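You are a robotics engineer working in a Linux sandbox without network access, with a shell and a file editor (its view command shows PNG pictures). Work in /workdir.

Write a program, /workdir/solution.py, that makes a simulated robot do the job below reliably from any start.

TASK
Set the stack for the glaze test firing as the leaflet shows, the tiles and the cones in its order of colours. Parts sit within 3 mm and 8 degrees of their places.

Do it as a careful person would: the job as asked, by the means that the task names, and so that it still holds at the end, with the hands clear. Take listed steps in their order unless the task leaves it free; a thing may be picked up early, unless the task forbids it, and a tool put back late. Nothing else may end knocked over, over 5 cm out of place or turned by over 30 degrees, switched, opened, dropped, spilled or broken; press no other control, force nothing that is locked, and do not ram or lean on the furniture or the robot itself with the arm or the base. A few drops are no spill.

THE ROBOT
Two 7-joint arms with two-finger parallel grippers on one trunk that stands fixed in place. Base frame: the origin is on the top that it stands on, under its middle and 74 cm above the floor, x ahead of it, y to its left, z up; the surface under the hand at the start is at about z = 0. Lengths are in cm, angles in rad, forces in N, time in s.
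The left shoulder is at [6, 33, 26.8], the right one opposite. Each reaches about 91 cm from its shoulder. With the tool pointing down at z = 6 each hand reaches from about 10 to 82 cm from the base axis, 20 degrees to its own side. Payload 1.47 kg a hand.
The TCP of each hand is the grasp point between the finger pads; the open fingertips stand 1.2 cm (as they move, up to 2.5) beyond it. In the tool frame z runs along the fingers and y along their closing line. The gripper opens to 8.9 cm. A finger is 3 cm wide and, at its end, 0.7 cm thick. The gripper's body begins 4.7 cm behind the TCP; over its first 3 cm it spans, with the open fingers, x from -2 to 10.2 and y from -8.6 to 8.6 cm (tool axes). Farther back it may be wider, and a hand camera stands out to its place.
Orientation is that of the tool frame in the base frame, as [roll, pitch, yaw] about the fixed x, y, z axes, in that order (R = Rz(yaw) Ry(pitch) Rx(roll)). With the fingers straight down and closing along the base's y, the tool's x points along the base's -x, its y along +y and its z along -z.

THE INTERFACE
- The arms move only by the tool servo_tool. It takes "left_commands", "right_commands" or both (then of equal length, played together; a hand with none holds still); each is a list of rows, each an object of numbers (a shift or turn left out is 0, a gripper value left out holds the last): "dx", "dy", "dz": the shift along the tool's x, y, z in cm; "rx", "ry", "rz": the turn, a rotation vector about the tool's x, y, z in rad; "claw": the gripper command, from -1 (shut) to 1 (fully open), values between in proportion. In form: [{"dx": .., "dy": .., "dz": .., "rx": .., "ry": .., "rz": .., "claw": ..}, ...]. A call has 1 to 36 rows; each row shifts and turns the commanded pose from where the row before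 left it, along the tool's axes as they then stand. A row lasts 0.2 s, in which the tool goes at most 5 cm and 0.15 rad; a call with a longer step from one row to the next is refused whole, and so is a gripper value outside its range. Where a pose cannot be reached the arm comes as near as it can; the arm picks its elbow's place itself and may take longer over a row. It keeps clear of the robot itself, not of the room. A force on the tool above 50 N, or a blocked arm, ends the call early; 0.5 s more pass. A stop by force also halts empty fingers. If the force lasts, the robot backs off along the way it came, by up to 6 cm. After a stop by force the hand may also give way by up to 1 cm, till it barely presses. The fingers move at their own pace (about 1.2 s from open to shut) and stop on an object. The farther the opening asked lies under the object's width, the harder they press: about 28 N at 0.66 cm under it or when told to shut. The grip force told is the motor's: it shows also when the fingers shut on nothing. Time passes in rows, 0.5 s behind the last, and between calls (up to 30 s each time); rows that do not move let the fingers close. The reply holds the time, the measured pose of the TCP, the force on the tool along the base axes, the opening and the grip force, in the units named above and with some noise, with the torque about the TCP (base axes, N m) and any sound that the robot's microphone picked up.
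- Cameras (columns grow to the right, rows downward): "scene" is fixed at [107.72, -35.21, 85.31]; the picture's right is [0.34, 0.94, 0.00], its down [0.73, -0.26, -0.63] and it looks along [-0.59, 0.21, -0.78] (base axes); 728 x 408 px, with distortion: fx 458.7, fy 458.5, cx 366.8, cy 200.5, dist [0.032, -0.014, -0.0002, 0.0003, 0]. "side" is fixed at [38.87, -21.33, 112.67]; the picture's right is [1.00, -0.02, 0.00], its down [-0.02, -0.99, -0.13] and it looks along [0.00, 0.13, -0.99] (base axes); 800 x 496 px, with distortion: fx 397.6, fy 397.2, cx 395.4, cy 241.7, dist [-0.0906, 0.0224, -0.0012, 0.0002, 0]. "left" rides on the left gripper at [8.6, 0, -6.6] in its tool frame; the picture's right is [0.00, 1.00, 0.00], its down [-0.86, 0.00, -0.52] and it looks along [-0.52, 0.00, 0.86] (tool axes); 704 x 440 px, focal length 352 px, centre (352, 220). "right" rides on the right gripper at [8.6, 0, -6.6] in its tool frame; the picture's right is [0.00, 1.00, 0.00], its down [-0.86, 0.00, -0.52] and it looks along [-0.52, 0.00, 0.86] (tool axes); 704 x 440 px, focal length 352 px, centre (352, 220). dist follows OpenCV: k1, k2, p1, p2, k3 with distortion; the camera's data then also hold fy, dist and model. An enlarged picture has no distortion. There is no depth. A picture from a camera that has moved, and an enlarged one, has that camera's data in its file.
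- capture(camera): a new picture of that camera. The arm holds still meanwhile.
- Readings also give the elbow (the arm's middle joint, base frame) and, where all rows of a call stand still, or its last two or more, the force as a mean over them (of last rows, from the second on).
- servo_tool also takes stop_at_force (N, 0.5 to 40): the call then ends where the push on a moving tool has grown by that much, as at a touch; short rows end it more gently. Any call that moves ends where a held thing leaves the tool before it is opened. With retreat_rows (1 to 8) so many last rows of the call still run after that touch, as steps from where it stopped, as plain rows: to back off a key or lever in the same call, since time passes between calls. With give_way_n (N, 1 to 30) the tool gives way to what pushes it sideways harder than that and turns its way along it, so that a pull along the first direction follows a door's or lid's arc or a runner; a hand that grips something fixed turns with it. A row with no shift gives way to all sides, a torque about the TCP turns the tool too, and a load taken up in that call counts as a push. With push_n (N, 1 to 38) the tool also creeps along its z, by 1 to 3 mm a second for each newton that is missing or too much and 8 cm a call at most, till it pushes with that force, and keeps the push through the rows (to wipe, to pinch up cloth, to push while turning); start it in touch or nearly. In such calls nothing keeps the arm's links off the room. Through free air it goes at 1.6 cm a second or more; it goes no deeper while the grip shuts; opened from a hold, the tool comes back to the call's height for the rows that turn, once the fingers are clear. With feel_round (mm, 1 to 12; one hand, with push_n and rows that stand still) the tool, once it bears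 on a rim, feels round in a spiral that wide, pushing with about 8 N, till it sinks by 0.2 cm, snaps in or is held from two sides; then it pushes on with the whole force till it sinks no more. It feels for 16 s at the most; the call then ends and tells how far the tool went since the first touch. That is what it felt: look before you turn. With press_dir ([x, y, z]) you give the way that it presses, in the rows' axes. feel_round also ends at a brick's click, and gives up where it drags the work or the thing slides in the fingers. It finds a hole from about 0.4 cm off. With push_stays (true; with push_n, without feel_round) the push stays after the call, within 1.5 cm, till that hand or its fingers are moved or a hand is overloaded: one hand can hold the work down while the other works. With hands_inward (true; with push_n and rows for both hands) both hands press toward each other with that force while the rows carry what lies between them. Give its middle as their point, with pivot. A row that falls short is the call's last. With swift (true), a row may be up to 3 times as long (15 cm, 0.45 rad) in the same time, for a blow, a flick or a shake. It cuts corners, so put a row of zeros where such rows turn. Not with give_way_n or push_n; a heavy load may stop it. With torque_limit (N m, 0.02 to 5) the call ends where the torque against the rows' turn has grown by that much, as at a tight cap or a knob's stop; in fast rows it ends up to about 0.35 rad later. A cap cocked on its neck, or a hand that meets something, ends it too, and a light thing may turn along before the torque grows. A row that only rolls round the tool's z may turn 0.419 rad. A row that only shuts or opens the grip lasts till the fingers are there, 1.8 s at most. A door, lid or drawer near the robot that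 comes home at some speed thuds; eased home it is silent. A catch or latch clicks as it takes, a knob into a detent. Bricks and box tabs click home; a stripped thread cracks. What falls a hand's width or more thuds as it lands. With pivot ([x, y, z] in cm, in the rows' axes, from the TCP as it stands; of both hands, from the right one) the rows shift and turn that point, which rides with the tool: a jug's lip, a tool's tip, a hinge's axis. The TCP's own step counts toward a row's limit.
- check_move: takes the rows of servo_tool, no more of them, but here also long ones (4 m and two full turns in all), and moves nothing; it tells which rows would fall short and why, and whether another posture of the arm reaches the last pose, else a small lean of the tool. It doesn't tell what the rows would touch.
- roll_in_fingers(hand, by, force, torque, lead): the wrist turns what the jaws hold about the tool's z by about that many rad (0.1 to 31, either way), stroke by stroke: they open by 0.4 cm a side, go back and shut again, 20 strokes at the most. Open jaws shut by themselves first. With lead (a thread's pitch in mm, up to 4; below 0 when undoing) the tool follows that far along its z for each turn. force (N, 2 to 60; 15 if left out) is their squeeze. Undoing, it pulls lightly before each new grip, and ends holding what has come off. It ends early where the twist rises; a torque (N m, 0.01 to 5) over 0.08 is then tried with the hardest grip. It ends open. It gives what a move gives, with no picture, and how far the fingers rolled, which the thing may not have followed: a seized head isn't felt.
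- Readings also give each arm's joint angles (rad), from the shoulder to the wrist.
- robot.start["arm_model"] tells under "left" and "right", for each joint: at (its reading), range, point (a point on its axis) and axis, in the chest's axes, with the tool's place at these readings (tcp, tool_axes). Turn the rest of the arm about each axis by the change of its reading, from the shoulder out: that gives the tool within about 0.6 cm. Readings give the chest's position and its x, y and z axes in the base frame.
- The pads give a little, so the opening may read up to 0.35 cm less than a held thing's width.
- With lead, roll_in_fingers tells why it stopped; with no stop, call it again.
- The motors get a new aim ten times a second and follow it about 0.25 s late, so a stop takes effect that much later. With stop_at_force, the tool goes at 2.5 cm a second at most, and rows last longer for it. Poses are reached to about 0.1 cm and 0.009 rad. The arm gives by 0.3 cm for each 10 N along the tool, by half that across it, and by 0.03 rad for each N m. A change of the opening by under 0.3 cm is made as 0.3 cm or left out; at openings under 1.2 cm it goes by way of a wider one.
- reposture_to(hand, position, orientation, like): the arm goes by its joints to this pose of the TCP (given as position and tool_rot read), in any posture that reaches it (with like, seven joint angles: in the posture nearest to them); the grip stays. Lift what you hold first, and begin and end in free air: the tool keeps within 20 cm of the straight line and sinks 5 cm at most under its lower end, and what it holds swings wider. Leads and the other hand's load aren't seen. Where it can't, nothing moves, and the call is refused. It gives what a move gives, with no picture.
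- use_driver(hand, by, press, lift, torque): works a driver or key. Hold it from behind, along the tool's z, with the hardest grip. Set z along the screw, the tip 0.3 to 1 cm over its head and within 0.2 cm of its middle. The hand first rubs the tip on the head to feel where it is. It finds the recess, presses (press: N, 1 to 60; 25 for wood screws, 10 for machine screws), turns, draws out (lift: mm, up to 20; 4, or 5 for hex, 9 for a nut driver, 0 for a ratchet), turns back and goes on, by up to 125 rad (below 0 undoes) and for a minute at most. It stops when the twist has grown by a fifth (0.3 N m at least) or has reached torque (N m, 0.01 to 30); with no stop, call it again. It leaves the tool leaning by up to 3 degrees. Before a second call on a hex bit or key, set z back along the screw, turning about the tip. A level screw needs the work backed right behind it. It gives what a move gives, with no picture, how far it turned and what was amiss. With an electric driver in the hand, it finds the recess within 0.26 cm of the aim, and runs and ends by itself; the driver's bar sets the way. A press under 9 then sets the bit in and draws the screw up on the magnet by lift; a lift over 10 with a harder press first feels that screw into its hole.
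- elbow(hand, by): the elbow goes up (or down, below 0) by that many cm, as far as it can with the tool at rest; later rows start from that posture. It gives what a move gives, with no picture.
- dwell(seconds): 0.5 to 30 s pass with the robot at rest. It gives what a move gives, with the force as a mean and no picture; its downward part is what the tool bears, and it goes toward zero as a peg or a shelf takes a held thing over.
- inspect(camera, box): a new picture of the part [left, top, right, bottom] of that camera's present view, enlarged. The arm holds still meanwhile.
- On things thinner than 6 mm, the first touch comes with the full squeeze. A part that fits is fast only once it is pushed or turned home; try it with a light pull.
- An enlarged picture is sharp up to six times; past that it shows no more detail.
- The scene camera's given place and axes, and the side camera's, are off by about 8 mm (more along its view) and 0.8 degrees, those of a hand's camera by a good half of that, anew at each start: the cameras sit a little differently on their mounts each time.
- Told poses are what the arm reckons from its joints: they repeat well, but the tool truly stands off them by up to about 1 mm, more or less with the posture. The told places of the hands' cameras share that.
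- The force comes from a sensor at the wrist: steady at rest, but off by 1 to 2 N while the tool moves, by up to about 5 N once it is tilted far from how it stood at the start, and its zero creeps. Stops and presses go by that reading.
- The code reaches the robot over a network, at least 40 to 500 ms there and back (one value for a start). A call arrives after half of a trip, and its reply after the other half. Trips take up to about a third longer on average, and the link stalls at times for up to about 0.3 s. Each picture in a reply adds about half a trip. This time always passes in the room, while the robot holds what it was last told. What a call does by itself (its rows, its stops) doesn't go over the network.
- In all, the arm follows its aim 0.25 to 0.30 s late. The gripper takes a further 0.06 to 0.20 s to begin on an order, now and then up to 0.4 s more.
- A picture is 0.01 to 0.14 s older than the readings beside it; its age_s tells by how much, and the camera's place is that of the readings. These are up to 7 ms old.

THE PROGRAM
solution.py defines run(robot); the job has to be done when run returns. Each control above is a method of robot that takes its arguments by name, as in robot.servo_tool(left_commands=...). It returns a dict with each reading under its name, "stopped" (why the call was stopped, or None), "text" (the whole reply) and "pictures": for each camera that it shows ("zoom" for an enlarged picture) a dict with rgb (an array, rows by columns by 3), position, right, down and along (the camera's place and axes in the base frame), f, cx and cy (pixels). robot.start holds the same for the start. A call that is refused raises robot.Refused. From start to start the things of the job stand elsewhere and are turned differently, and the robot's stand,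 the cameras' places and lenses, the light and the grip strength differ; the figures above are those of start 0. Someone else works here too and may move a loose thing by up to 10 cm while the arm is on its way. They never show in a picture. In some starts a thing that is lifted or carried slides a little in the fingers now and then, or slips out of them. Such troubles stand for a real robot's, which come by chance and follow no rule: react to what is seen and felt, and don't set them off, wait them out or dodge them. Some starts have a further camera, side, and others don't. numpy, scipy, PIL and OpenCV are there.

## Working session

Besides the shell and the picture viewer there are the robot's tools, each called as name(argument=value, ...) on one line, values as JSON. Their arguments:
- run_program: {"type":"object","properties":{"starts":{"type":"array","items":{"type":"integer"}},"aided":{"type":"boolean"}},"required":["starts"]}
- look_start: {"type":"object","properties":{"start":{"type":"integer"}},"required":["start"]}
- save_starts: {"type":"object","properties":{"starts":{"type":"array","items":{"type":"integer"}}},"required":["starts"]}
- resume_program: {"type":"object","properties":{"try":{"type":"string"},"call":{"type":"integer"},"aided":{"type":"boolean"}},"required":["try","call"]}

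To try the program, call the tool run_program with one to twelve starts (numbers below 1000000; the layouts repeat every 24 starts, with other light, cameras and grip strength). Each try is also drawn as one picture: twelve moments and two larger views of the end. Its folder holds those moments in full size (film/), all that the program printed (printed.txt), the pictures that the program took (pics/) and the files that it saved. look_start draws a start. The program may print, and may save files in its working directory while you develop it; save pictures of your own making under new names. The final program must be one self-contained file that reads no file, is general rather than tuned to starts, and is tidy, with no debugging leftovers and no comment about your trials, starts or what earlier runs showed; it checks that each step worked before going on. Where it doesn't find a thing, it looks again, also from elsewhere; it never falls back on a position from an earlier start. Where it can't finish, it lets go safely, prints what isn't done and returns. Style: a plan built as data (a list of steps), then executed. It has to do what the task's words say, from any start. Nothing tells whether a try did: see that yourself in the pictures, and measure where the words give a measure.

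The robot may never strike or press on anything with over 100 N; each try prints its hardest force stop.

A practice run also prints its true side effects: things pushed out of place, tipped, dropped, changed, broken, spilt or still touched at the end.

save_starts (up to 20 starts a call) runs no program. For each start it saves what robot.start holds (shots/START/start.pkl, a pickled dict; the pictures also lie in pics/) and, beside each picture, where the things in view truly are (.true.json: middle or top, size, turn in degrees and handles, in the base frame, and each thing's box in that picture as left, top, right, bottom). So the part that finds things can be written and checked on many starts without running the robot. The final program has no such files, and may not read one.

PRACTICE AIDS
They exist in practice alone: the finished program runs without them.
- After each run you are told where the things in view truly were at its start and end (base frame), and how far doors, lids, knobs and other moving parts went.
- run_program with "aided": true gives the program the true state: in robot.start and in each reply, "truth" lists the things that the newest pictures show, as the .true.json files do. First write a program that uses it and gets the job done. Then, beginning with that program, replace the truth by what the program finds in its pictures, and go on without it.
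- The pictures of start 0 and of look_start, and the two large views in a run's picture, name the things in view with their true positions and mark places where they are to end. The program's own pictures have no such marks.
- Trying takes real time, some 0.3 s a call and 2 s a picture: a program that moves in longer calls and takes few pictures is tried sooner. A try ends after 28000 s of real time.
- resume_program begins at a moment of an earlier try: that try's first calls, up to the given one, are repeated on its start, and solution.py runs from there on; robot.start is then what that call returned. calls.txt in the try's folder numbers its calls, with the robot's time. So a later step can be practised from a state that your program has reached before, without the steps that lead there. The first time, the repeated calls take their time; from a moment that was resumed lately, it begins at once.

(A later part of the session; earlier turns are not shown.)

```bash
cd /workdir && cat src/75_planner.py src/55_grips.py
```

```text
# ---------------------------------------------------------------------- planning a transfer

# A station that a hand goes to, and the postures that lead there.
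Leg = namedtuple("Leg", "hand station route")
# A hand, the stations at which it takes a thing and sets it down, and the cost of that.
Option = namedtuple("Option", "cost hand source target")
Transfer = namedtuple("Transfer", "leg goal")


class Planner:
    """Plans how a thing gets to a pose while the other things stay where they are."""

    def __init__(self, bench, thing, things=None):
        self.bench, self.rig, self.thing, self.kind = bench, bench.rig, thing, thing.kind
        self.riders, self.known = bench.riders(thing), {}
        self.things = bench.others(thing, *self.riders) if things is None else things
        self.fallen = thing in bench.things and thing.pose[2, 2] < 0.9 and bool(thing.kind.falls)
        self.grips = fallen_grips(thing) if self.fallen else grips_of(thing.kind)

    def space(self, hand, width, load=None, also=()):
        """An arm's space. What stands on the thing only counts where the thing itself does."""
        things = [*self.things, *also, *self.riders * bool(also)]
        return self.bench.space(hand, width, load, things, alone=True)

    def stations(self, pose, hand, grip):
        key = pose.tobytes(), hand, grip.tool.tobytes(), grip.askew
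            found = stations(self.kind, pose, grip, functools.partial(self.space, hand))
            for tool in (tool for shunned, tool in self.bench.shunned if shunned == hand):
                found = [s._replace(cost=s.cost + 40 * np.less(gap(s.empty[0], tool), (5, 0.5)).all())
                         for s in found]
            self.known[key] = sorted((s for s in found if s.cost < grip.cost + 80), key=lambda s: s.cost)

    def reachable(self):
        """Whether a hand can get at the thing with a plain grip."""
        return any(self.stations(self.thing.pose, hand, grip)
                   for grip in self.grips if grip.cost < 20 for hand in HANDS)

    def empty_leg(self, hand, station, pose):
        """The way of an empty hand to a station at the thing, or None."""
        space = self.space(hand, station.opening, None, [Thing(self.kind, pose)])
        route = space.route(self.rig.posture(hand), station.empty_posture, self.bench.random)
        return route and Leg(hand, station, route)

    def loaded_leg(self, hand, station, begin):
        """The way of a hand that holds the thing from a posture to a station, or None."""
        space = self.space(hand, station.grip.width, Thing(self.kind, inverse(station.grip.tool)))
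        route = space.route(begin, station.loaded_posture, self.bench.random)
        return route and Leg(hand, station, route)

    def options(self, start, goal, onward=False):
        """The cheapest pairs of stations at which one arm can take the thing and set it down."""
        options = []
        for grip, hand in itertools.product(self.grips, HANDS):
            if len(options) > 12 and grip.cost + 12 > min(option.cost for option in options):
                break
            ends = (start, hand, grip), (goal, hand, grip._replace(askew=0))
            if not all(self.stations(*end) for end in (ends[::-1] if onward else ends)):
                continue
            sources, targets = (self.stations(*end) for end in ends)
            starts, stops = (np.array([s.loaded_posture for s in group]) for group in (sources, targets))
            reach = travel_time(np.array([s.empty_posture for s in sources]), self.rig.posture(hand))
            costs = (travel_time(starts[:, None], stops) + np.c_[0.6 * reach + [s.cost for s in sources]]
                     + [t.cost for t in targets])
            costs[np.outer(starts[:, 5], stops[:, 5]) < 0] = np.inf
            for _ in range(5):
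                i, j = np.unravel_index(costs.argmin(), costs.shape)
                if costs[i, j] < np.inf:
                    options.append(Option(costs[i, j], hand, sources[i], targets[j]))
                costs[np.ix_(length(starts - starts[i]) < 1.5, length(stops - stops[j]) < 1.5)] = np.inf
        return sorted(options, key=lambda option: option.cost)

    def routed(self, options, start):
        """The leg to the source of the first option for which there are clear routes, or None."""
        for _, hand, source, target in options[:14]:
            leg = self.loaded_leg(hand, target, source.loaded_posture) and self.empty_leg(hand, source, start)
            if leg:
                return leg
        return None

    def direct(self, goal):
        options = [option for option in self.options(self.thing.pose, goal) if not option.source.grip.askew]
        leg = self.routed(options, self.thing.pose)
        return leg and Transfer(leg, goal)

    def pickup(self, goal):
        """A transfer that only gets the thing into a hand, or None."""
        sources = [(hand, station) for grip, hand in itertools.product(self.grips, HANDS)
                   for station in unlike(self.stations(self.thing.pose, hand, grip), 2)]
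        for hand, station in sorted(sources, key=lambda source: source[1].cost)[:14]:
            leg = self.empty_leg(hand, station, self.thing.pose)
            if leg:
                return Transfer(leg, goal)
        return None

    def parking_places(self, keep_off, lying=False):
        """Poses at which the thing can stand or lie on the table for a while, away from some points."""
        places = self.bench.table.area(3)[3:-3, 3:-3].reshape(-1, 3)
        room = nearest(MAST + solids_of(self.things), places + (0, 0, 1), 20) - self.kind.radius
        for point in keep_off:
            room = np.minimum(room, length((places - point)[:, :2]) - 20)
        reach = np.array([length((places - arm.shoulder)[:, :2]) for arm in self.rig.arms.values()])
        costs = (np.abs(reach.min(0) - 40) + 0.3 * reach.max(0) + 5 * (9 - room).clip(0)
                 + 0.2 * length(places - keep_off[-1]))
        costs[(room < 2) | (reach.min(0) < 20)] = np.inf
        poses, rests = [], [pose for pose in resting_poses(self.kind) if abs(pose[2, 2]) < 0.1] if lying else [at()]
        while len(poses) < 16 and costs.min() < np.inf:
            best = places[costs.argmin()]
            poses += [at(*best, self.bench.random.uniform(-np.pi, np.pi)) @ rest for rest in (rests * 2)[:2]]
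            costs[length(places - best) < 8] = np.inf
        return poses

    def ledges(self):
        """Poses in which a fallen cone lies on the tile rack, its tip jutting out for a good grip."""
        if self.kind.turns != 3 or abs(self.thing.pose[2, 3] - RACK.height - 0.5) < 0.15:
            return []
        rack, lying = self.bench.of_kind(RACK)[0].pose, at(z=RACK.height) @ resting_poses(self.kind)[1]
        rims = [at(x, -2.05) for x in (0, -2.9, 2.9, -7, 7)] + [at(yaw=np.pi / 2) @ at(y=-8.8)]
        poses = [rack @ turn @ rim @ lying for rim in rims for turn in symmetries(RACK)]
        return [pose for pose in poses if any(self.stations(pose, hand, grip) for grip in self.grips[:2] for hand in HANDS)]

    def parking(self, places, goal=None):
        """A transfer to one of these poses; with a goal, to one from where another leads there."""
        pairs = []
        for place in places:
            first = self.options(self.thing.pose, place)
            second = first and (goal is None or self.options(place, goal, True))
            if second:
                pairs.append((first[0].cost + (goal is not None and second[0].cost), place, first, second))
            if len(pairs) > 3:
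                break
        for _, place, first, second in sorted(pairs, key=lambda pair: pair[0]):
            leg = (goal is None or self.routed(second, place)) and self.routed(first, self.thing.pose)
            if leg:
                return Transfer(leg, place)
        return None

    def transfer(self, goal):
        """The next transfer on the thing's way to the goal, or None."""
        if self.kind is TOP_SHELF:
            return self.direct(goal) or self.pickup(goal)
        places = functools.partial(self.parking_places, [goal[:3, 3]])
        if self.fallen:
            return self.parking(self.ledges()) or self.parking(places()) or self.parking(places(lying=True))
        return self.direct(goal) or self.parking(places(), goal)

    def targets(self, hand, grip, goal, begin):
        """The stations at the goal, each with its cost from a posture, the cheapest first."""
        return sorted(((station.cost + 2 * travel_time(station.loaded_posture, begin), station)
                       for station in self.stations(goal, hand, grip) if station.loaded_posture[5] * begin[5] > 0),
                      key=lambda pair: pair[0])

    def delivery(self, hand, grip, goal, begin, tries=6):
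        """The leg on which a hand that holds the thing brings it to the goal, or None."""
        targets = unlike([station for _, station in self.targets(hand, grip, goal, begin)], tries)
        return next(filter(None, (self.loaded_leg(hand, station, begin) for station in targets)), None)

    def meetings(self, giver, grip, grips, goal):
        """Poses in the air with a station for either hand, as (cost, pose, given, taken)."""
        taker, random = other_hand(giver), self.bench.random
        for _ in range(120):
            pose = at(*random.uniform((22, -30, 18, -np.pi), (65, 30, 38, np.pi)))
            given = self.targets(giver, grip, pose, self.rig.posture(giver))[:12:4]
            for n in random.permutation(len(grips))[:5 if given else 0]:
                pairs = [(cost + b.cost, a, b) for b in unlike(self.stations(pose, taker, grips[n]), 5)
                         for cost, a in given if self.apart({giver: a, taker: b}) > 3]
                if pairs:
                    yield min(((cost + (self.targets(taker, b.grip, goal, b.loaded_posture) or [[50]])[0][0],
                                pose, a, b) for cost, a, b in pairs), key=lambda meeting: meeting[0])

    def handover(self, giver, grip, goal):
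        """A pose in the air, the giver's leg to it, and the station at which the other hand takes over.

        If no grip that suits the goal can be had, any other one is a step on the way.
        """
        taker = other_hand(giver)
        level = [other for other in self.grips if not other.wedge]
        useful = [other for other in level if self.stations(goal, taker, other)]
        for grips in filter(None, (useful, useful, level, level)):
            meetings = itertools.islice(self.meetings(giver, grip, grips, goal), 40)
            for _, pose, given, taken in sorted(meetings, key=lambda meeting: meeting[0])[:8]:
                leg = self.loaded_leg(giver, given, self.rig.posture(giver))
                if leg and (grips is level or self.delivery(taker, taken.grip, goal, taken.loaded_posture, 2)):
                    return pose, leg, taken
        raise Trouble("the hands find no place to meet")

    def apart(self, stations):
        """The least room between the arms while they come to and leave their stations."""
        (a, a_radii), (b, b_radii) = (
            (arm.spheres(np.array([stations[hand].posture, stations[hand].empty_posture]))[0].reshape(-1, 3),
             np.tile(arm.radii, 2)) for hand, arm in self.rig.arms.items())
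        return (length(a[:, None] - b) - a_radii[:, None] - b_radii).min()


def unlike(stations, count):
    """The first so many stations whose postures differ well from each other."""
    kept = []
    for station in stations:
        if len(kept) < count and all(length(station.posture - other.posture) > 1 for other in kept):
            kept.append(station)
    return kept


# ------------------------------------------------------------------- grips and approaches

PLAY = 1.4              # the jaws open this much wider than the part
STAND_OFF = 7.0         # a look from close by is taken this far back along the fingers
SHELF_LEAN = 0.44       # a low shelf is raised to this lean before it leaves its rest
# How far the jaws are tilted to get under a low shelf, how far they then reach over its
# edge, and the cost of that.
WEDGES = [(0.72, 2.7, 0), (0.84, 2.5, 2), (0.96, 2.25, 8)]

# tool is the tool's pose in the part's axes while the part is carried. Jaws that come askew
# turn the part by up to that angle as they shut, so it has to be set down and taken anew.
Grip = namedtuple("Grip", "tool width cost wedge bite askew", defaults=[0, 0, 0])
# A way of meeting a part at a pose. grip is the grip, turned by one of the part's symmetries;
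# empty and loaded are the tool's poses from the part outward; the postures are those at the
# part and at the ends of these ways.
Station = namedtuple("Station", "cost grip empty loaded opening posture empty_posture loaded_posture")


def shelf_grips():
    """Grips on the top shelf's edges: square ones that start as a wedge, and level ones."""
    for side, half, offsets in ((0, 10.25, (0, 2.6, 5.2)), (np.pi / 2, 8, (0, 2.3, 4.5, 7))):
        offsets = {sign * offset for offset in offsets for sign in (1, -1)}
        styles = [(0, *wedge) for wedge in WEDGES] + [(skew, 0, 3.4, 3 * abs(skew)) for skew in (-0.7, 0, 0.7)]
        for offset, roll, (skew, wedge, bite, cost) in itertools.product(
                offsets, (np.pi / 2, -np.pi / 2), styles):
            axes = pointing(side + skew - roll, 0, roll)
            edge = spin(2, side) @ (-half, offset, 0.45)
            tool = frame(axes, edge + axes[:, 2] * (bite - fingertip_reach(0.9)))
            yield Grip(tool, 0.9, cost + 0.7 * abs(offset), wedge, bite)


@functools.cache
def grips_of(kind):
    """The ways to hold a part, the plainest first.

    Tilted jaws take it with the pads' lower corners, or with the upper ones so as to stay short of it.
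    """
    grips = list(shelf_grips()) if kind is TOP_SHELF else []
    for hold, tilt in itertools.product(kind.holds, np.radians(np.arange(-75, 46, 15))):
        for yaw in (0, np.pi) if kind.turns in (1, 3) else (0,):
            axes = pointing(yaw, tilt)
            pad = (0.8 * np.sign(tilt), 0, fingertip_reach(hold.width) - (0.8 if tilt else 1.0))
            cost = hold.cost + 5 * abs(tilt) + 3 * tilt ** 2
            grips.append(Grip(frame(axes, hold.point - axes @ pad), hold.width, cost))
            if kind in (SETTER, PLAQUE):
                turns = (-0.6, 0.6) * bool(not hold.cost and 0.4 < abs(tilt) < 0.8)
            else:
                turns = (-0.35, 0.35) * bool(kind.turns == 3 and tilt < -0.9)
            grips += [grips[-1]._replace(cost=cost + 60, askew=turn) for turn in turns]
            if not kind.turns and 0.4 < abs(tilt) < 0.8:
                short = hold.point - axes @ np.multiply(pad, (-1, 1, 1))
                grips.append(Grip(frame(axes, short), hold.width, cost + 20))
    return sorted(grips, key=lambda grip: grip.cost)


def fallen_grips(thing):
    """Grips across and along a part that lies on its side. Those near its top end can stand it up.

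    A cone's sloping faces tend to slip out of the pads; these hold it well where they reach below it.
    """
    kind, pose, grips = thing.kind, thing.pose, []
    heading = np.arctan2(pose[1, 2], pose[0, 2])
    side = np.array([-np.sin(heading), np.cos(heading), 0]) @ pose[:3, :3]
    depth, top = (kind.corners @ np.cross(side, (0, 0, 1))).max() - 0.18, kind.patches[0][1][:, 2].max()
    across, ends = np.ptp(kind.corners @ side), [(np.pi / 2, kind.height)]
    bites = [(1.1, 1.1, 0), (1.05, depth, 30)] if kind.turns == 3 else [(across, depth, 0)]
    styles = [(0, width, below, lean, max(top - 1.1, 0.45 + 3 * np.cos(lean)), cost)
              for width, below, cost in bites for lean in np.radians((45, 35, 25, 15))]
    styles += [(turn, width, depth, lean, kind.middle[2], 5 + 5 * abs(lean) + 5 * turn)
               for turn, width in ends + [(0, across)] * (kind.turns != 3)
               for lean in np.radians((0, -20, 20, -40, 40))]
    for (turn, width, below, lean, height, cost), way in itertools.product(styles, (1, -1)):
        inset = min(below / (abs(np.sin(lean)) + np.cos(lean)), 0.9)
        axes = pointing(heading + turn + (way > 0) * np.pi, way * lean)
        pad = (np.sign(way * lean) * (1.6 - inset), 0, fingertip_reach(width) - inset)
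        tool = frame(axes, (pose @ at(z=height))[:3, 3] - axes @ pad)
        grips += [Grip(inverse(pose) @ tool, width, cost)] * bool(height < kind.height + 0.15)
    return sorted(grips, key=lambda grip: grip.cost)


def rise_of(kind):
    """How far a part is lifted straight up, to be clear of where it sits."""
    return 2.5 if kind is not TOP_SHELF else 1.5


def lies_low(kind, pose):
    """Whether this is a shelf that lies too low for a level hand."""
    return kind is TOP_SHELF and pose[2, 3] < 6


def ways(kind, pose, grip):
    """The tool's poses from a part outward, empty and loaded, and the opening to come with."""
    tool = pose @ at(yaw=grip.askew) @ grip.tool
    if kind is not TOP_SHELF:
        above = at(z=rise_of(kind)) @ tool
        way = [tool, above, above @ at(z=-STAND_OFF / 2), above @ at(z=-STAND_OFF)]
        return way, way, min(grip.width + PLAY + 6 * abs(grip.askew), FULL_OPENING)
    if not lies_low(kind, pose):
        loaded = [at(z=z) @ tool for z in (0, rise_of(kind), 3.5, 6)]
        return [tool @ at(z=-z) for z in (0, 3, 6, 9)], loaded, grip.width + PLAY
    return shelf_pickup(pose, grip)


def shelf_pickup(pose, grip):
    """The ways for a low shelf.

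    The tilted jaws wedge its edge, and flatten as they raise it about the far end of its rest.
    """
    inward = grip.tool[:3, 2]
    ahead = frame(np.c_[inward, np.cross((0, 0, 1), inward), (0, 0, 1)])
    tool, ahead = inverse(ahead) @ grip.tool, pose @ ahead
    edge, hinge = (-10.25, 4.7) if abs(inward[0]) > 0.7 else (-8, 5.1)

    def jaws(lean, wedge, play=0.0):
        """The tool and its opening when the shelf leans, and the jaws stand at an angle to it."""
        width = (0.9 + grip.bite * max(0, np.sin(wedge))) / np.cos(wedge) + play
        tilted = spin(1, wedge)
        tcp = tilted @ (grip.bite - fingertip_reach(width), 0, width / 2 - play / 5) + (edge, tool[1, 3], 0)
        raised = ahead @ at(hinge) @ frame(spin(1, lean)) @ at(-hinge)
        return raised @ frame(tilted @ tool[:3, :3], tcp), width

    entry, opening = jaws(0, grip.wedge, 1.0)
    shares = np.linspace(0, 1, 7)
    arc = [jaws(SHELF_LEAN * share, (grip.wedge + 0.03) * (1 - share ** 1.4) - 0.03)[0] for share in shares]
    level = at(z=13) @ pose @ grip.tool
    loaded = arc + [at(z=3) @ arc[-1], between(at(z=3) @ arc[-1], level, 0.5), level]
    return [entry @ at(z=-z) for z in (0, 3, 6.5, 10)], loaded, opening


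def stations(kind, pose, grip, space_for):
    """The stations at which an arm can meet a part with that grip, the cheapest first.

    space_for(width, load, also) gives the arm's space without the part, plus the things in also.
    """
    if lies_low(kind, pose) and not grip.wedge:
        return []
    grips = [grip._replace(tool=turn @ grip.tool) for turn in symmetries(kind)]
    empty, loaded, opening = map(np.array, zip(*(ways(kind, pose, g) for g in grips)))
    bare = space_for(opening[0], None, [Thing(kind, pose)])
    full = space_for(grip.width, Thing(kind, inverse(grip.tool)), [])
    arm = bare.arm
    rooms = [space.hand_room(way.reshape(-1, 4, 4)).reshape(way.shape[:2]) for space, way in (
        (bare, empty), (full, loaded[:, -3:]), (space_for(grip.width, None, []), loaded[:, :-3]))]
    hand_room = np.hstack(rooms).min(1)
    usable = np.flatnonzero((hand_room > TIGHT_ROOM) & (rooms[0][:, -1] > 1) & (rooms[1][:, -1] > 1))
    index, q = arm.postures(empty[usable, 0], max(32, 200 // len(grips)))
    if not len(index):
        return []
    blind, screens = np.zeros(len(grips)), Screens(full.solids)
    marks = apply(pose, 0.9 * kind.corners[::len(kind.corners) // 16 + 1] + (0, 0, 0.3))
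    for n in usable[np.unique(index)] if kind is not TOP_SHELF else ():
        blind[n] = np.mean([screens.hide(eye[:3, 3], marks) for eye in empty[n, 1::2] @ HAND_CAMERA])
    index, room = usable[index], bare.arm_room(q)
    index, q, room = index[room > 0], q[room > 0], room[room > 0]
    slack, ends, swing = arm.room_in_joints(q), [], 0
    for way, space in ((empty, bare), (loaded, full)):
        end = q
        for n in range(1, way.shape[1] if len(q) else 0):
            end = arm.follow(end, way[index, n])
            missed = np.maximum(*gap(arm.tool(end), way[index, n])) > 0.02
            slack = np.minimum(slack, arm.room_in_joints(end) - missed)
            room = np.minimum(room, space.arm_room(end))
        ends.append(end)
        swing = swing + np.abs(end - q).max(1)
    cost = (grip.cost + 3 * swing + 25 * (0.4 - slack).clip(0) + 1.5 * (4 - room).clip(0)
            + 8 * (0.7 - hand_room[index]).clip(0) + 25 * blind[index] + 15 * (np.abs(q[:, 1]) - LOW_ELBOW).clip(0))
    bend = np.abs([end[:, 5] for end in ends]).min(0)
    cost += 20 * (BENT_WRIST + 0.1 - bend).clip(0) + 4 * (q[:, 5] < 0) * (kind is not TOP_SHELF)
    good = np.flatnonzero((slack > 0.1) & (room > 0))
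    return [Station(cost[n], grips[index[n]], empty[index[n]], loaded[index[n]], opening[0],
                    q[n], ends[0][n], ends[1][n]) for n in good[np.argsort(cost[good])][:150]]
```

```bash
cd /workdir && cat src/80_handler.py
```

```text
# ------------------------------------------------------------- picking up and setting down

TOUCH = 4.0             # N; a guarded move ends at this force
HOVER = 1.0             # the last look is taken this far above where a part first touches
EMPTY_JAWS = 0.3        # jaws that stand closer than this hold nothing
SLIDES = (0, 0.6, 1.2, 2.0, 2.8, 3.6)       # a load is sought this much lower in the fingers
# Where a part that sits on a rim is tried next: along the camera's view, and across it.
HOPS = [(0, 0), (0.2, 0), (-0.2, 0), (0.1, 0.2), (-0.1, -0.2), (0.4, 0), (-0.4, 0), (-0.1, 0.2), (0.1, -0.2)]


class Place(namedtuple("Place", "base offset")):
    """Where a part is to stand: in the axes of the thing under it, or else on the table."""

    @property
    def pose(self):
        return self.base.pose @ self.offset if self.base else self.offset


class Lost(Trouble):
    """A thing is not where it was thought to be."""

    def __init__(self, thing, message):
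        super().__init__(f"the {thing.kind.name} {message}")
        self.thing = thing


class Gauge:
    """Measures things from close by: on the table, in the stack and in the fingers."""

    def __init__(self, bench):
        self.bench, self.rig = bench, bench.rig
        self.looks = {}     # how the thing in each hand last showed to that hand's camera

    def track(self, thing, views):
        """Measures a loose thing again; if it fits badly, also looks round about.

        If its edges show badly but its colours tell that it is still there, its pose is kept.
        """
        others = self.bench.others(thing)
        turns = [0] if stands_round(thing) or thing.kind.turns == 3 else [-0.15, 0, 0.15]
        score, found = search(thing.kind, thing.pose, views, others, 1.5, turns)
        unmoved = Thing(thing.kind, thing.pose)
        support, found = max(((settle(trial, views, others), trial) for trial in (found, unmoved)),
                             key=lambda result: result[0].share)
        note("  track", thing.kind.name, round(score, 2), round(support.share, 2), support.count, (found.pose - thing.pose)[:2, 3].round(2), off(found))  #D
        if support.share < 0.6 or gap(found.pose, thing.pose)[0] > 0.8:
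            area = self.bench.table.area(0.5, thing.middle, 13)
            stand = at(*-thing.middle[:2]) @ thing.pose
            for rival in find(thing.kind, [stand], views, others, area):
                better = settle(rival, views, others)
                note("  rival", round(better.share, 2), better.count, (rival.pose - thing.pose)[:2, 3].round(2), off(rival))  #D
                if better.share > support.share + 0.05:
                    score, found, support = 1, rival, better
        if score > 0.2 and support.share > 0.4:
            thing.pose = aligned(thing.kind, found.pose, thing.pose)
        elif score < 0.4 or gap(found.pose, thing.pose)[0] > 0.8:
            raise Lost(thing, "is not where it was")

    def refit(self, thing, views):
        """The support for a thing that is known to a few millimetres, and the change in its pose."""
        results, others = [], self.bench.others(thing)
        for shift in (0, -0.25, 0.25) if thing.kind in (SETTER, PLAQUE) else (0,):
            trial = Thing(thing.kind, thing.pose @ at(shift))
            support = fit([trial], views, others, {trial: on_table(trial, 0.2, 0.05)}, (0.4, 0.2, 0.15))[trial]
            results.append((support.share - 0.04 * abs(shift), support, trial.pose))
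        _, support, pose = max(results, key=lambda result: result[0])
        note("  refit", thing.kind.name, round(support.share, 2), support.count, (pose - thing.pose)[:2, 3].round(2), off(Thing(thing.kind, pose)))  #D
        return support, pose @ inverse(thing.pose) if support.share > 0.3 else np.eye(4)

    def anchor(self, thing, views):
        """Moves the whole stack to where these views show the shelf that a thing is on.

        That takes up the error of the arm's reckoning, so that it cancels between two things.
        """
        while thing.kind not in (BOTTOM_SHELF, TOP_SHELF):
            thing = thing.place.base
        support, change = self.refit(thing, views)
        self.bench.shift(self.bench.of_kind(BOTTOM_SHELF)[0], change)
        return support

    def measure(self, thing, views):
        """Measures a thing after all that is under it, down to its shelf. Returns its support.

        A prop with its extension is measured as one, by the extension, which shows better.
        """
        if thing.kind in (BOTTOM_SHELF, TOP_SHELF):
            return self.anchor(thing, views)
        foot = thing.place.base if thing.kind is EXTENSION and thing.place else thing
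        head = [foot, *self.bench.riders(foot)][-1] if foot.kind is PROP else foot
        if foot.place:
            self.measure(foot.place.base, views)
        support, change = self.refit(head, views)
        self.bench.shift(foot, change)
        foot.pose = at(*(head.pose - foot.pose)[:2, 3]) @ foot.pose
        return support

    def look_round(self, things, sides):
        """Measures things against each other in views from so many sides. Returns their supports."""
        yaws = yaw_of(things[0].pose) + np.pi / 4 + np.arange(sides) * 2 * np.pi / sides
        views = list(filter(None, (self.bench.look_at(things, (24, 36), yaw=yaw) for yaw in yaws)))
        for view in views:
            view.screens = view.bare
        if things[0].kind is BOTTOM_SHELF:
            self.anchor(things[0], views)
        rest = {rider: inverse(rider.place.base.pose) @ rider.pose
                for rider in self.bench.riders(things[0]) if rider not in things}
        freedoms = {view: freedom(ARM_SPREAD) for view in views}
        for thing in things:
            if thing.kind is TOP_SHELF and not self.bench.riders(thing):
                settle(thing, views, self.bench.things)
            sagging = freedom((0.2, 0.2, 0.15, 0.015, 0.015, 0.05))
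            freedoms[thing] = on_table(thing, 0.2, 0.05) if thing in self.bench.things else sagging
        supports = fit(things, views, self.bench.things, freedoms, (0.4, 0.3, 0.15, 0.15))
        for rider, offset in rest.items():
            rider.pose = rider.place.base.pose @ offset
        note("  round", len(views), [(t.kind.name[:3], round(s.share, 2), s.count) for t, s in supports.items()], off(things[0]), off(things[-1]))  #D
        return supports

    def watch(self, hand, base):
        """Measures the shelf that a hand holds against a base, with the other hand's camera."""
        (held,) = self.rig.carried([hand])
        if self.look_round([base, held], 3)[held].share > 0.6:
            self.rig.loads[hand].pose = inverse(self.rig.tool(hand)) @ held.pose

    def open_view(self, hand):
        """A view in which what the hands hold hides nothing."""
        view = self.rig.view(hand)
        view.screens = view.bare
        return view

    def memorise(self, hand, view, along):
        """Notes how a load shows to its hand's camera. It may be off that far along the jaws."""
        load, (seen,) = self.rig.loads[hand], self.rig.carried([hand])
        level = inverse(load.pose) @ self.plumb(hand)
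        spreads = freedom((along, 0.15, 0.02, 0.01, 0, 0.02), level)
        support = fit([seen], [view], self.bench.things, {seen: spreads}, (0.3, 0.15, 0.15))[seen]
        d = inverse(self.rig.tool(hand)) @ seen.pose @ inverse(load.pose)  #D
        note("  memorise", round(support.share, 2), support.count, d[:3, 3].round(2), rotation_vector(d[:3, :3]).round(3), off(seen))  #D
        load.pose = inverse(self.rig.tool(hand)) @ seen.pose
        self.looks[hand] = as_seen(seen, view, self.bench.things)

    def plumb(self, hand):
        """The tool's axes, turned about the jaws' line until z points down."""
        tool = self.rig.tool(hand)
        return frame(spin(1, -np.arctan2(tool[2, 0], -tool[2, 2])))

    def look(self, hand, afresh=False):
        """Takes a view with a hand's camera, and measures in it how far the load has slid."""
        view, load, (held,) = self.open_view(hand), self.rig.loads[hand], self.rig.carried([hand])
        tool, plumb = self.rig.tool(hand), self.plumb(hand)
        sliding = freedom((0.1, 0.05, 0.8, 0.01, 0.02, 0.02), inverse(load.pose) @ plumb)
        trials = [(0, 0 * sliding, (0.15,))] + [(drop, sliding, (0.8, 0.5, 0.3, 0.15, 0.15)) for drop in SLIDES]
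        results = []
        for drop, spread, reaches in trials:
            seen = Thing(self.looks[hand], tool @ plumb @ at(z=drop) @ inverse(plumb) @ load.pose)
            share, count = fit([seen], [view], self.bench.things, {seen: spread}, reaches)[seen]
            results.append((share - 0.02 * drop + (0.015 + 1.5 / (count + 5)) * (not spread.any()), seen.pose))
        share, held.pose = max(results, key=lambda result: result[0])
        d = inverse(tool) @ held.pose @ inverse(load.pose)  #D
        note("  in hand", [round(r[0], 2) for r in results], d[:3, 3].round(2), rotation_vector(d[:3, :3]).round(3), off(held))  #D
        load.pose = inverse(tool) @ held.pose
        if afresh:
            self.memorise(hand, view, 0.08)
        view.screens = self.rig.screens()
        return view


class Handler:
    """Picks parts up and sets them down, guided by the hand cameras."""

    def __init__(self, bench):
        self.bench, self.rig, self.gauge = bench, bench.rig, Gauge(bench)

    def reach(self, hand, poses, pace=1.5, guard=None):
        """Moves the tool through the poses, and checks that it gets there."""
        for _ in range(3):
            stopped = self.rig.glide(hand, poses, pace, guard)
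            if stopped:
                raise Trouble(f"the {hand} hand was stopped: {stopped}")
            if self.rig.on_aim(hand):
                return
            poses = poses[-1:]
        distance, angle = gap(self.rig.tool(hand), poses[-1])
        if distance > 0.4 or angle > 0.05:
            raise Trouble(f"the {hand} hand falls short")

    def withdraw(self, hand):
        """Takes a hand that is among the things back to where it has room."""
        space, tool = self.bench.space_now(hand), self.rig.tool(hand)
        if space.hand_room(tool[None])[0] < TRAVEL_ROOM - 0.5:
            ways = np.array([[at(z=up * n) @ tool @ at(z=-back * n) for n in range(1, 7)]
                             for up, back in ((1.3, 0), (0, 1.3), (0.9, 0.9))])
            self.rig.glide(hand, max(ways, key=lambda way: space.hand_room(way).sum()), 1.0)

    def check_hold(self, hand):
        """Makes sure that a load is still there; after a stop, the jaws first get time to shut."""
        load = self.rig.loads[hand]
        if self.rig.readings.get("stopped"):
            self.rig.jaws(hand, 0)
        if self.rig.width(hand) < EMPTY_JAWS:
            self.let_go(hand, FULL_OPENING / 2)
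            raise Lost(load, "has slipped out of the fingers")

    def grasp(self, thing, leg):
        """Goes to a thing and grips it.

        Returns how far it stood off the planned station, or None if that has to be planned anew.
        """
        hand, station, planned = leg.hand, leg.station, thing.pose
        self.rig.jaws(hand, station.opening)
        self.bench.go(leg)
        for poses, pace, guard in ((station.empty[-2:0:-1], 1.5, None), (station.empty[:1], 0.3, TOUCH + 2)):
            if not thing.place:
                self.gauge.track(thing, [self.rig.view(hand)])
            elif thing.kind is not TOP_SHELF:
                self.gauge.anchor(thing, [self.rig.view(hand)])
            shift = thing.pose @ inverse(planned)
            distance, angle = gap(thing.pose, planned)
            room = self.bench.space_now(hand).hand_room(shift @ station.empty).min()
            if distance > 1.5 or angle > 0.2 or room < -0.05:
                note("  replan", distance, angle, room)  #D
                self.reach(hand, [station.empty[-1]])
                return None
            self.reach(hand, shift @ poses, pace, guard)
        miss = (inverse(self.rig.tool(hand)) @ shift @ station.empty[0])[:3, 3]
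        self.rig.jaws(hand, 0)
        note("  gripped", self.rig.width(hand), self.rig.readings[hand + "_finger_force"], miss.round(2), self.rig.readings[hand + "_contact_force"])  #D
        if not -0.45 < self.rig.width(hand) - station.grip.width < (4 if station.grip.wedge else 0.3):
            self.rig.jaws(hand, station.opening)
            self.reach(hand, shift @ station.empty[1:])
            raise Lost(thing, "is not gripped as planned")
        self.bench.things.remove(thing)
        thing.pose, thing.place = at(miss[0], 0, miss[2]) @ inverse(station.grip.tool), None
        self.rig.loads[hand] = thing
        if thing.kind is not TOP_SHELF:
            self.gauge.memorise(hand, self.gauge.open_view(hand), 0.2 if station.grip.askew else 0.02)
        return shift

    def pick(self, thing, leg):
        """Goes to a thing, grips it and lifts it, unless that has to be planned anew."""
        shift = self.grasp(thing, leg)
        if shift is not None:
            self.reach(leg.hand, shift @ leg.station.loaded[1:], 0.8)
            self.check_hold(leg.hand)

    def nudge(self, thing, leg, place):
        """Grips a thing that stands nearly at its place and shifts it there, with what stands on it."""
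        riders = {rider: inverse(thing.pose) @ rider.pose for rider in self.bench.riders(thing)}
        if self.grasp(thing, leg) is None:
            return
        tool = self.rig.tool(leg.hand)
        pose = tool @ thing.pose
        goal = at(*place.pose[:2, 3], pose[2, 3], yaw_of(aligned(thing.kind, place.pose, pose))) @ inverse(
            at(*pose[:3, 3], yaw_of(pose))) @ tool
        if thing.kind is TOP_SHELF:
            self.rig.glide(leg.hand, [at(z=HOVER) @ tool, at(z=HOVER) @ goal], 0.2)
        self.rig.glide(leg.hand, [at(z=0.05) @ goal], 0.1, 2 * TOUCH)
        self.release(leg, place)
        for rider, offset in riders.items():
            rider.pose = thing.pose @ offset

    def hover(self, leg, place, target):
        """Brings a load to just above its place; target() is the tool's pose there, as last measured."""
        hand, station, views = leg.hand, leg.station, []
        shelf = self.rig.loads[hand].kind is TOP_SHELF
        for n in range(4):
            if not shelf:
                views.append(self.gauge.look(hand, afresh=not n))
                if place.base and doubtful(self.gauge.measure(place.base, views)):
                    raise Lost(place.base, "is not where it was")
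            elif n == 1 and place.base:
                self.gauge.watch(hand, place.base)
                self.bench.clear_for(hand, [station.posture, station.empty_posture])
            miss = ((target() - self.rig.tool(hand)) @ self.rig.loads[hand].pose)[:2, 3]
            note("  hover", n, miss.round(2))  #D
            if n > shelf and length(miss) < 0.15:
                return
            way = [] if n else list(target(0) @ inverse(station.loaded[0]) @ station.loaded[-2:0:-1])
            stopped = self.rig.glide(hand, way + [at(z=HOVER) @ target()], 1.0, 2 * TOUCH)
            self.check_hold(hand)
            if stopped:
                self.reach(hand, [at(z=HOVER) @ self.rig.tool(hand)])

    def put(self, leg, place):
        """Carries the load along a leg, sets it down at a place and lets go."""
        hand, load = leg.hand, self.rig.loads[leg.hand]
        planned, sink = leg.station.loaded[0] @ load.pose, SINKS.get(load.kind, 0) * bool(place.base)

        def target(height=sink):
            return at(z=height) @ aligned(load.kind, place.pose, planned) @ inverse(load.pose)

        self.bench.go(leg)
        self.check_hold(hand)
        self.hover(leg, place, target)
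        across = at(yaw=np.arctan2(-target(0)[0, 1], target(0)[1, 1]))
        for hop in HOPS if sink else HOPS[:1]:
            aside = at(*across[:2, :2] @ hop)
            stopped = self.rig.glide(hand, [aside @ target(sink + 0.4), aside @ target(-0.35)], 0.12, TOUCH)
            high = (self.rig.tool(hand) @ load.pose - place.pose)[2, 3]
            note("  down", hop, round(high, 2), bool(stopped), self.rig.readings[hand + "_contact_force"])  #D
            self.check_hold(hand)
            if high < 0.5 or not place.base:
                break
            self.reach(hand, [aside @ target(max(sink, high) + 0.4)], 0.3)
        else:
            raise Trouble(f"the {load.kind.name} does not go down")
        if sink and place.base.kind is not PROP:
            self.drag_back(hand, place)
        self.release(leg, place)

    def drag_back(self, hand, place):
        """Draws a light base that has given way back to its own place, by the part set into it."""
        for _ in range(3):
            self.gauge.measure(place.base, [self.rig.view(hand)])
            miss = (place.base.place.pose @ place.offset - place.pose)[:2, 3]
            note("  drag", miss.round(2))  #D
            if length(miss) < 0.11 or self.rig.glide(hand, [at(*miss) @ self.rig.tool(hand)], 0.1, 2 * TOUCH):
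                return
            self.bench.shift(place.base, at(*miss / 2))

    def release(self, leg, place):
        """Lets go of a load that stands at the height of its place, and takes the hand away."""
        hand, station = leg.hand, leg.station
        load = self.rig.loads[hand]
        self.let_go(hand, station.opening)
        pose, rest = aligned(load.kind, load.pose, place.pose), frame(place.pose[:3, :3])
        load.pose = at(*pose[:2, 3], place.pose[2, 3], yaw_of(pose @ inverse(rest))) @ rest
        load.place = place if place.base else None
        self.reach(hand, self.rig.tool(hand) @ inverse(station.empty[0]) @ station.empty[1:], 1.0)

    def let_go(self, hand, opening):
        load = self.rig.loads[hand]
        load.pose = self.rig.tool(hand) @ load.pose
        self.rig.loads[hand] = None
        self.bench.things.append(load)
        self.rig.jaws(hand, opening)

    def lower(self, hand):
        """Lowers a load just where it is, until something bears it, and lets go."""
        tool = self.rig.tool(hand)
        self.rig.glide(hand, [at(z=-tool[2, 3]) @ tool], 0.4, TOUCH)
        self.let_go(hand, min(self.rig.width(hand) + PLAY, FULL_OPENING))

    def hand_over(self, leg, station):
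        """Brings the shelf to where the other hand takes it at its station."""
        giver, taker = leg.hand, other_hand(leg.hand)
        shelf = self.rig.loads[giver]
        self.bench.go(leg)
        self.reach(giver, leg.station.loaded[-2::-1])
        self.check_hold(giver)
        planned = station.loaded[0] @ inverse(station.grip.tool)
        pose = aligned(TOP_SHELF, self.rig.tool(giver) @ shelf.pose, planned)
        shift = pose @ inverse(planned)
        self.rig.jaws(taker, station.opening + 1)
        self.bench.travel(taker, [station.empty_posture])
        self.reach(taker, shift @ station.empty[-2:0:-1])
        self.reach(taker, [shift @ station.empty[0]], 0.4, TOUCH + 2)
        self.rig.jaws(taker, 0)
        note("  both", self.rig.width(taker), self.rig.readings[taker + "_contact_force"])  #D
        if abs(self.rig.width(taker) - station.grip.width) > 0.4:
            self.rig.jaws(taker, station.opening + 1)
            self.reach(taker, shift @ station.empty[1:])
            raise Trouble("the other hand did not get hold of the shelf")
        shelf.pose = inverse(self.rig.tool(taker)) @ pose
        self.rig.loads[giver], self.rig.loads[taker] = None, shelf
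        self.rig.jaws(giver, station.opening + 1)
        self.reach(giver, self.rig.tool(giver) @ inverse(leg.station.empty[0]) @ leg.station.empty[1:])


def doubtful(support):
    """Whether enough of a thing's edges are in view to tell that they are not where they should be."""
    return support.count > 30 and support.share < 0.3
```

```bash
cd /workdir && cat src/99_run.py; cat tmp/t67.py; cat tmp/ed.py; cat tmp/lg.sh
```

```text
# ------------------------------------------------------------------------------- the job

# A part, the step whose part it stands on, and its pose in that part's axes.
Set = namedtuple("Set", "name kind base offset")
# A look from some sides at the parts of some steps, after which those that are off are set again.
Check = namedtuple("Check", "name steps sides")
NEAR_ENOUGH = 0.16      # a part that is farther off than this is corrected
ALLOWED = 0.27          # and after some corrections, or in a slot, it may be this far off


def make_plan(tiles, cones):
    """The leaflet's steps, with the tiles and cones in its order of colours."""
    setter = [Set("setter", SETTER, "bottom shelf", at(*BAR, 1.6)),
              *(Set(kind.name, kind, "setter", at(*slot, 0.6)) for kind, slot in zip(tiles, SLOTS))]
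    props = [*(Set(f"prop {n}", PROP, "bottom shelf", at(*dot, 1.6)) for n, dot in enumerate(DOTS, 1)),
             *(Set(f"extension {n}", EXTENSION, f"prop {n}", at(z=5.0)) for n in (1, 2, 3))]
    shelf = Set("top shelf", TOP_SHELF, "bottom shelf", at(z=9.4))
    plaque = [Set("plaque", PLAQUE, "top shelf", at(-2.0, -3.6, 0.9)),
              *(Set(kind.name, kind, "plaque", at(*socket, 0.5)) for kind, socket in zip(cones, SOCKETS))]
    cup = Set("cup", CUP, "top shelf", at(2.0, 3.0, 0.9))
    return [*setter, Check("check of the setter", setter, 3),
            *props, Check("check of the lower level", setter + props, 4),
            shelf, *plaque, Check("check of the plaque", plaque, 3),
            cup, Check("check of the upper level", [shelf, *plaque, cup], 4)]


class Job:
    """Works through the plan."""

    def __init__(self, bench, plan):
        self.bench, self.rig, self.handler = bench, bench.rig, Handler(bench)
        self.steps = {step.name: step for step in plan if isinstance(step, Set)}
        self.shelf = bench.of_kind(BOTTOM_SHELF)[0]
        self.parts, self.offsets = {"bottom shelf": self.shelf}, {"bottom shelf": np.eye(4)}
        for name, step in self.steps.items():
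            self.offsets[name] = self.offsets[step.base] @ step.offset
            loose = [thing for thing in bench.of_kind(step.kind) if thing not in self.parts.values()]
            self.parts[name] = min(loose, key=lambda thing: length(thing.middle - self.goal(step)[:3, 3]))
        # The leg that a hand is on, the grip on the load, and the load's place (None: the table).
        self.leg = self.grip = self.destination = None

    def goal(self, step):
        """The pose of a step's part in a perfect stack."""
        return self.shelf.pose @ self.offsets[step.name]

    def place(self, step):
        """The place of a step's part; on the top shelf it makes up for half of that shelf's error."""
        base = self.parts[step.base]
        share = 0.5 if base.kind is TOP_SHELF else 0
        return Place(base, between(step.offset, inverse(base.pose) @ self.goal(step), share))

    def miss(self, step):
        """How far a step's part is off its place, with a turn counted by what it does at the ends."""
        thing = self.parts[step.name]
        if not thing.place:
            return np.inf
        distance, angle = gap(aligned(step.kind, self.place(step).pose, thing.pose), thing.pose)
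        return np.hypot(distance, angle * (1.5 if step.kind in SINKS else 5))

    def best_left(self, thing):
        """Whether a thing is held in place by the one under it, or is a shelf that bears others."""
        return thing.kind in SINKS or thing.kind is TOP_SHELF and bool(self.bench.riders(thing))

    def fetch(self, thing, place, transfer):
        """Gets a thing into a hand, for a transfer toward a place."""
        direct = place and np.allclose(transfer.goal, place.pose)
        self.leg, self.grip = transfer.leg, transfer.leg.station.grip._replace(askew=0)
        self.destination = place if direct else Place(None, transfer.goal)
        note("STEP", thing.kind.name, self.leg.hand, round(self.leg.station.cost), "direct" if direct else transfer.goal[:3, 3])  #D
        self.handler.pick(thing, transfer.leg)

    def park(self, things, keep_off):
        """Takes up the first of some loose parts that can be stood elsewhere on the table."""
        for thing in things:
            planner = Planner(self.bench, thing)
            transfer = planner.parking(planner.parking_places([keep_off, self.shelf.middle]))
            if transfer:
                return self.fetch(thing, None, transfer)
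        raise Trouble("no way to make room")

    def in_the_way(self, thing, goal):
        """The loose parts near a thing and its goal; first, the one that keeps a hand from bringing it there."""
        loose = [part for part in self.parts.values() if not part.place and part not in (thing, self.shelf)]
        loose.sort(key=lambda part: length(part.middle - [thing.middle, goal[:3, 3]]).min())
        for count in range(1, 5):
            if Planner(self.bench, thing, self.bench.others(thing, *loose[:count])).transfer(goal):
                return sorted(loose[:4], key=lambda part: part not in loose[count - 1:count])
        raise Trouble(f"no way to reach the {thing.kind.name}")

    def shut_in(self, step):
        """A later part that no hand could take any more once this step is done, or None."""
        things = self.bench.others(self.parts[step.name])
        then = [*things, Thing(step.kind, self.goal(step))]
        for part in self.parts.values():
            if part in things and not part.place and part is not self.shelf and length(part.middle - then[-1].middle) < 35:
                if (not Planner(self.bench, part, [thing for thing in then if thing is not part]).reachable()
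                        and Planner(self.bench, part).reachable()):
                    return part
        return None

    def take(self, step):
        """Takes up a step's part, or first a part that has to make room for it."""
        thing, place = self.parts[step.name], self.place(step)
        later = self.shut_in(step)
        transfer = not later and Planner(self.bench, thing).transfer(place.pose)
        if transfer:
            self.fetch(thing, place, transfer)
        else:
            self.park([later] if later else self.in_the_way(thing, place.pose), thing.middle)

    def deliver(self, hand):
        """Sets a load down at its destination or else on the table; the shelf may change hands."""
        thing = self.rig.loads[hand]
        planner, places = Planner(self.bench, thing), [self.destination] * bool(self.destination)
        for lying in (False, True)[:1 + bool(thing.kind.falls)] if thing.kind is not TOP_SHELF else ():
            places += [Place(None, pose) for pose in planner.parking_places([self.shelf.middle], lying)]
        for place in places:
            self.leg = planner.delivery(hand, self.grip, place.pose, self.rig.posture(hand))
            if self.leg:
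                note(" put", hand, round(self.leg.station.cost), len(self.leg.route), "" if place.base else "table")  #D
                self.handler.put(self.leg, place)
                return self.verify(thing, hand)
        if thing.kind is not TOP_SHELF or not places:
            raise Trouble(f"no way to set the {thing.kind.name} down")
        pose, leg, station = planner.handover(hand, self.grip, self.destination.pose)
        note(" handover", pose[:3, 3])  #D
        self.handler.hand_over(leg, station)
        self.grip = station.grip

    def verify(self, thing, hand):
        """Measures a thing that a hand has just left; if it shows badly, also from elsewhere."""
        gauge = self.handler.gauge
        if thing.kind is not TOP_SHELF and gauge.measure(thing, [self.rig.view(hand)]).share > 0.4:
            return
        support = gauge.look_round([self.shelf] * bool(thing.place) + [thing], 3)[thing]
        if support.share < (0.6 if thing.kind is TOP_SHELF else 0.35):
            raise Lost(thing, "does not stand where it was set")

    def nudge(self, step):
        thing = self.parts[step.name]
        transfer = Planner(self.bench, thing).pickup(None)
        if not transfer:
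            raise Trouble(f"no way to reach the {step.name}")
        self.leg, self.grip, self.destination = transfer.leg, transfer.leg.station.grip, self.place(step)
        note("NUDGE", step.name, self.miss(step).round(2), self.leg.hand, round(self.leg.station.cost))  #D
        self.handler.nudge(thing, self.leg, self.destination)
        self.verify(thing, self.leg.hand)

    def recover(self, trouble):
        """Gets the hands clear after a trouble, and finds again what has gone astray."""
        if self.leg:
            self.bench.shunned.append((self.leg.hand, self.leg.station.empty[0]))
        self.leg = None
        lost = [trouble.thing] if isinstance(trouble, Lost) else []
        for hand in HANDS:
            try:
                if self.rig.loads[hand]:
                    self.handler.check_hold(hand)
            except Lost as slip:
                print(f"{slip}.".capitalize())
                lost.append(slip.thing)
            self.handler.withdraw(hand)
        for thing in lost:
            self.bench.relocate(thing)

    def set(self, step):
        """Works on a step until its part is seen at its place."""
        thing, nudges, troubles = self.parts[step.name], 0, 0
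        for _ in range(24):
            try:
                holder = next((hand for hand in HANDS if self.rig.loads[hand]), None)
                if holder:
                    self.deliver(holder)
                    if thing.place: note("DONE", step.name, [self.miss(step).round(2)])  #D
                elif step.base in self.steps and self.miss(self.steps[step.base]) > ALLOWED:
                    self.set(self.steps[step.base])
                elif self.miss(step) < (ALLOWED if nudges > 1 or self.best_left(thing) else NEAR_ENOUGH):
                    return
                elif thing.place and step.kind not in SINKS:
                    nudges += 1
                    self.nudge(step)
                    note("DONE", step.name, [self.miss(step).round(2)])  #D
                else:
                    self.take(step)
            except Trouble as trouble:
                print(f"{step.name}: {trouble}.")
                troubles += 1
                if troubles > 7:
                    break
                if troubles % 3 == 0 and thing.kind is not TOP_SHELF:
                    self.destination = None
                self.recover(trouble)
        raise Stuck(f"the {step.name} could not be set")

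    def check(self, check):
        """Measures the parts of some steps from all round, and sets those again that are off."""
        things = [self.parts[step.name] for step in check.steps]
        under = self.parts[check.steps[0].base]
        supports = self.handler.gauge.look_round([self.shelf, *[under] * (under is not self.shelf), *things], check.sides)
        note("CHECK", [(step.name[:3], self.miss(step).round(2)) for step in check.steps])  #D
        for step, thing in zip(check.steps, things):
            if doubtful(supports[thing]):
                self.recover(Lost(thing, "is not seen at its place"))
        for step in check.steps:
            self.set(step)

    def let_go(self):
        """Sets down what the hands hold, and takes them clear of all things."""
        self.destination = None
        for hand in HANDS:
            with contextlib.suppress(Trouble):
                if self.rig.loads[hand]:
                    self.deliver(hand)
            with contextlib.suppress(Trouble):
                if self.rig.loads[hand]:
                    self.handler.lower(hand)
                self.handler.withdraw(hand)

    def do(self, step):
        if isinstance(step, Check):
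            self.check(step)
        else:
            self.set(step)


def run(robot):
    bench = Bench(Rig(robot))
    try:
        bench.survey()
        plan = make_plan(bench.read_order(TILES, DRAWN_TILES), bench.read_order(CONES, DRAWN_CONES))
    except Trouble as trouble:
        print(f"Nothing is set: {trouble}.")
        return
    dump(bench)  #D
    job = Job(bench, plan)
    for number, step in enumerate(plan):
        try:
            job.do(step)
        except (Stuck, Trouble) as failure:
            job.let_go()
            print(f"Stopped: {failure}. Not done: {', '.join(step.name for step in plan[number:])}.")
            return
        dump(bench, f"after_{step.name}.pkl")  #D
    print("The stack is set as the leaflet shows it.")
from lib import *
rows=pickle.load(open('rep.pkl','rb'))
ok=[r for r in rows if r[5] is None or not r[6] or 'blocked' in r[6]]
Q0=np.array([r[3] for r in ok]); L=np.array([r[4] for r in ok]); ref=np.array([r[5] is None for r in ok])
dev=np.array([0 if r[5] is None else np.abs(r[5]-r[4]).max() for r in ok]); load=np.array([r[7] for r in ok])
def st(name,m): print(f'{name:22s} n={m.sum():5d} refused={ref[m].sum():3d} >.2:{(dev[m]>.2).sum():3d} >.3:{(dev[m]>.3).sum():3d} >.5:{(dev[m]>.5).sum():3d} >1.5:{(dev[m]>1.5).sum()}')
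e=[-2,-1.2,-1.1,-1,-.9,-.7,-.3,-.15,.15,.3,.7,.9,1,1.1,1.2,2]
for a,b in zip(e,e[1:]): st(f'q2 {a}..{b}',(L[:,1]>a)&(L[:,1]<=b))
for s0 in (1,-1):
    for s1 in (1,-1): st(f'q6 {s0}->{s1}',(Q0[:,5]*s0>0)&(L[:,5]*s1>0))
e=[0,.4,.8,1.2,1.6,2,2.5,3,4]
for a,b in zip(e,e[1:]): st(f'q4 {a}..{b}',(L[:,3]>a)&(L[:,3]<=b))
e=[.3,.6,1,1.5,2,2.2,2.4,2.6,4]
for a,b in zip(e,e[1:]): st(f'q6 {a}..{b}',(L[:,5]>a)&(L[:,5]<=b))
st('load',load); st('empty',~load)
for r,d in zip(ok,dev):
    if .25<d<.5 or (r[3][5]*r[4][5]<0 and 0): print(r[0][:3],r[0][9:],r[1],r[2][0],'L' if r[7] else ' ',r[4].round(1),(r[5]-r[4]).round(1))
print('----')
arms={h:Arm(start(0),h) for h in HANDS}
H=np.array([r[2] for r in ok]); ez=np.zeros(len(ok)); wz=ez.copy(); tz=ez.copy()
for h in HANDS:
    m=H==h; c,T=arms[h].spheres(L[m]*arms[h].sign); ez[m]=c[:,arms[h].links==3][:,-1,2]; wz[m]=c[:,arms[h].links==6][:,0,2]; tz[m]=T[:,2,3]
big=np.abs(L[:,1])>.8
e=[0,30,33,36,38,40,42,44,46,48,50,80]
for a,b in zip(e,e[1:]): st(f'ez {a}..{b}',big&(ez>a)&(ez<=b))
e=[-40,-15,-10,-5,0,5,10,15,20,40]
for a,b in zip(e,e[1:]): st(f'ez-wz {a}..{b}',big&(ez-wz>a)&(ez-wz<=b))
def sub(f,a,b,n=1):
    f='/workdir/src/'+[x for x in __import__('os').listdir('/workdir/src') if x.startswith(f)][0]
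    s=open(f).read(); assert s.count(a)==n,(f,a[:60],s.count(a)); open(f,'w').write(s.replace(a,b))
def between(f,a,b,new):
    """replace from a up to (not including) b"""
    f='/workdir/src/'+[x for x in __import__('os').listdir('/workdir/src') if x.startswith(f)][0]
    s=open(f).read(); assert s.count(a)==1,(a,s.count(a)); i=s.index(a); j=s.index(b,i+1) if b else len(s); open(f,'w').write(s[:i]+new+s[j:])
# usage: lg RUN [from-pattern]
lg(){ sed -n "/${2:-STEP}/,\$p" runs/$1/log.txt | grep -v '^  \|^$' | sed 's/ c[0-9]*\]/]/; s/  */ /g' | cut -c1-${3:-200}; }
# usage: pr RUNPREFIX  -> deduped troubles
pr(){ for d in $(ls -d runs/$1_start* | sort -V); do echo "== $d"; grep 'PRINT\|STOPPED\|REFUSED\|NUDGE\|reloc\|replan\|rival\|Error' $d/log.txt | sed 's/ t[0-9]* c[0-9]*\]/]/; s/  */ /g' | cut -c1-${2:-120} | awk '{k=$2 $3 $4 $5 $6 $7 $8; if(!(k in s)) print; s[k]=1}' | head -${3:-7}; done; }
rng () 
{ 
    awk -v a=$2 -v b=$3 '{n=substr($1,2)+0} n>=a&&n<=b' runs/$1/log.txt | sed 's/ t[0-9]* c[0-9]*\]/]/; s/  */ /g' | cut -c1-${4:-130}
}
ts () 
{ 
    awk '/STEP top shelf/{p=1} p{print} /DONE top shelf/{exit}' runs/$1/log.txt | sed 's/ t[0-9]* c[0-9]*\]/]/; s/  */ /g' | grep -v "make way\|refit bottom" | cut -c1-${2:-110} | head -${3:-14}
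}
dr(){ for d in $(ls -d runs/$1* | sort -V); do echo "== $d"; grep 'INJECT\|PRINT\|STOPPED\|reloc\|GIVEUP\|Error\|Stuck\|STEP.*\[.*\]' $d/log.txt | grep -v "injected\|slipped out" | sed 's/ t[0-9]* c[0-9]*\]/]/; s/  */ /g; s/PRINT //' | cut -c1-${2:-100} | awk '{k=$2 $3 $4 $5 $6 $7 $8 $9; if(k!=p) print; p=k}' | head -${3:-60}; done; }
```

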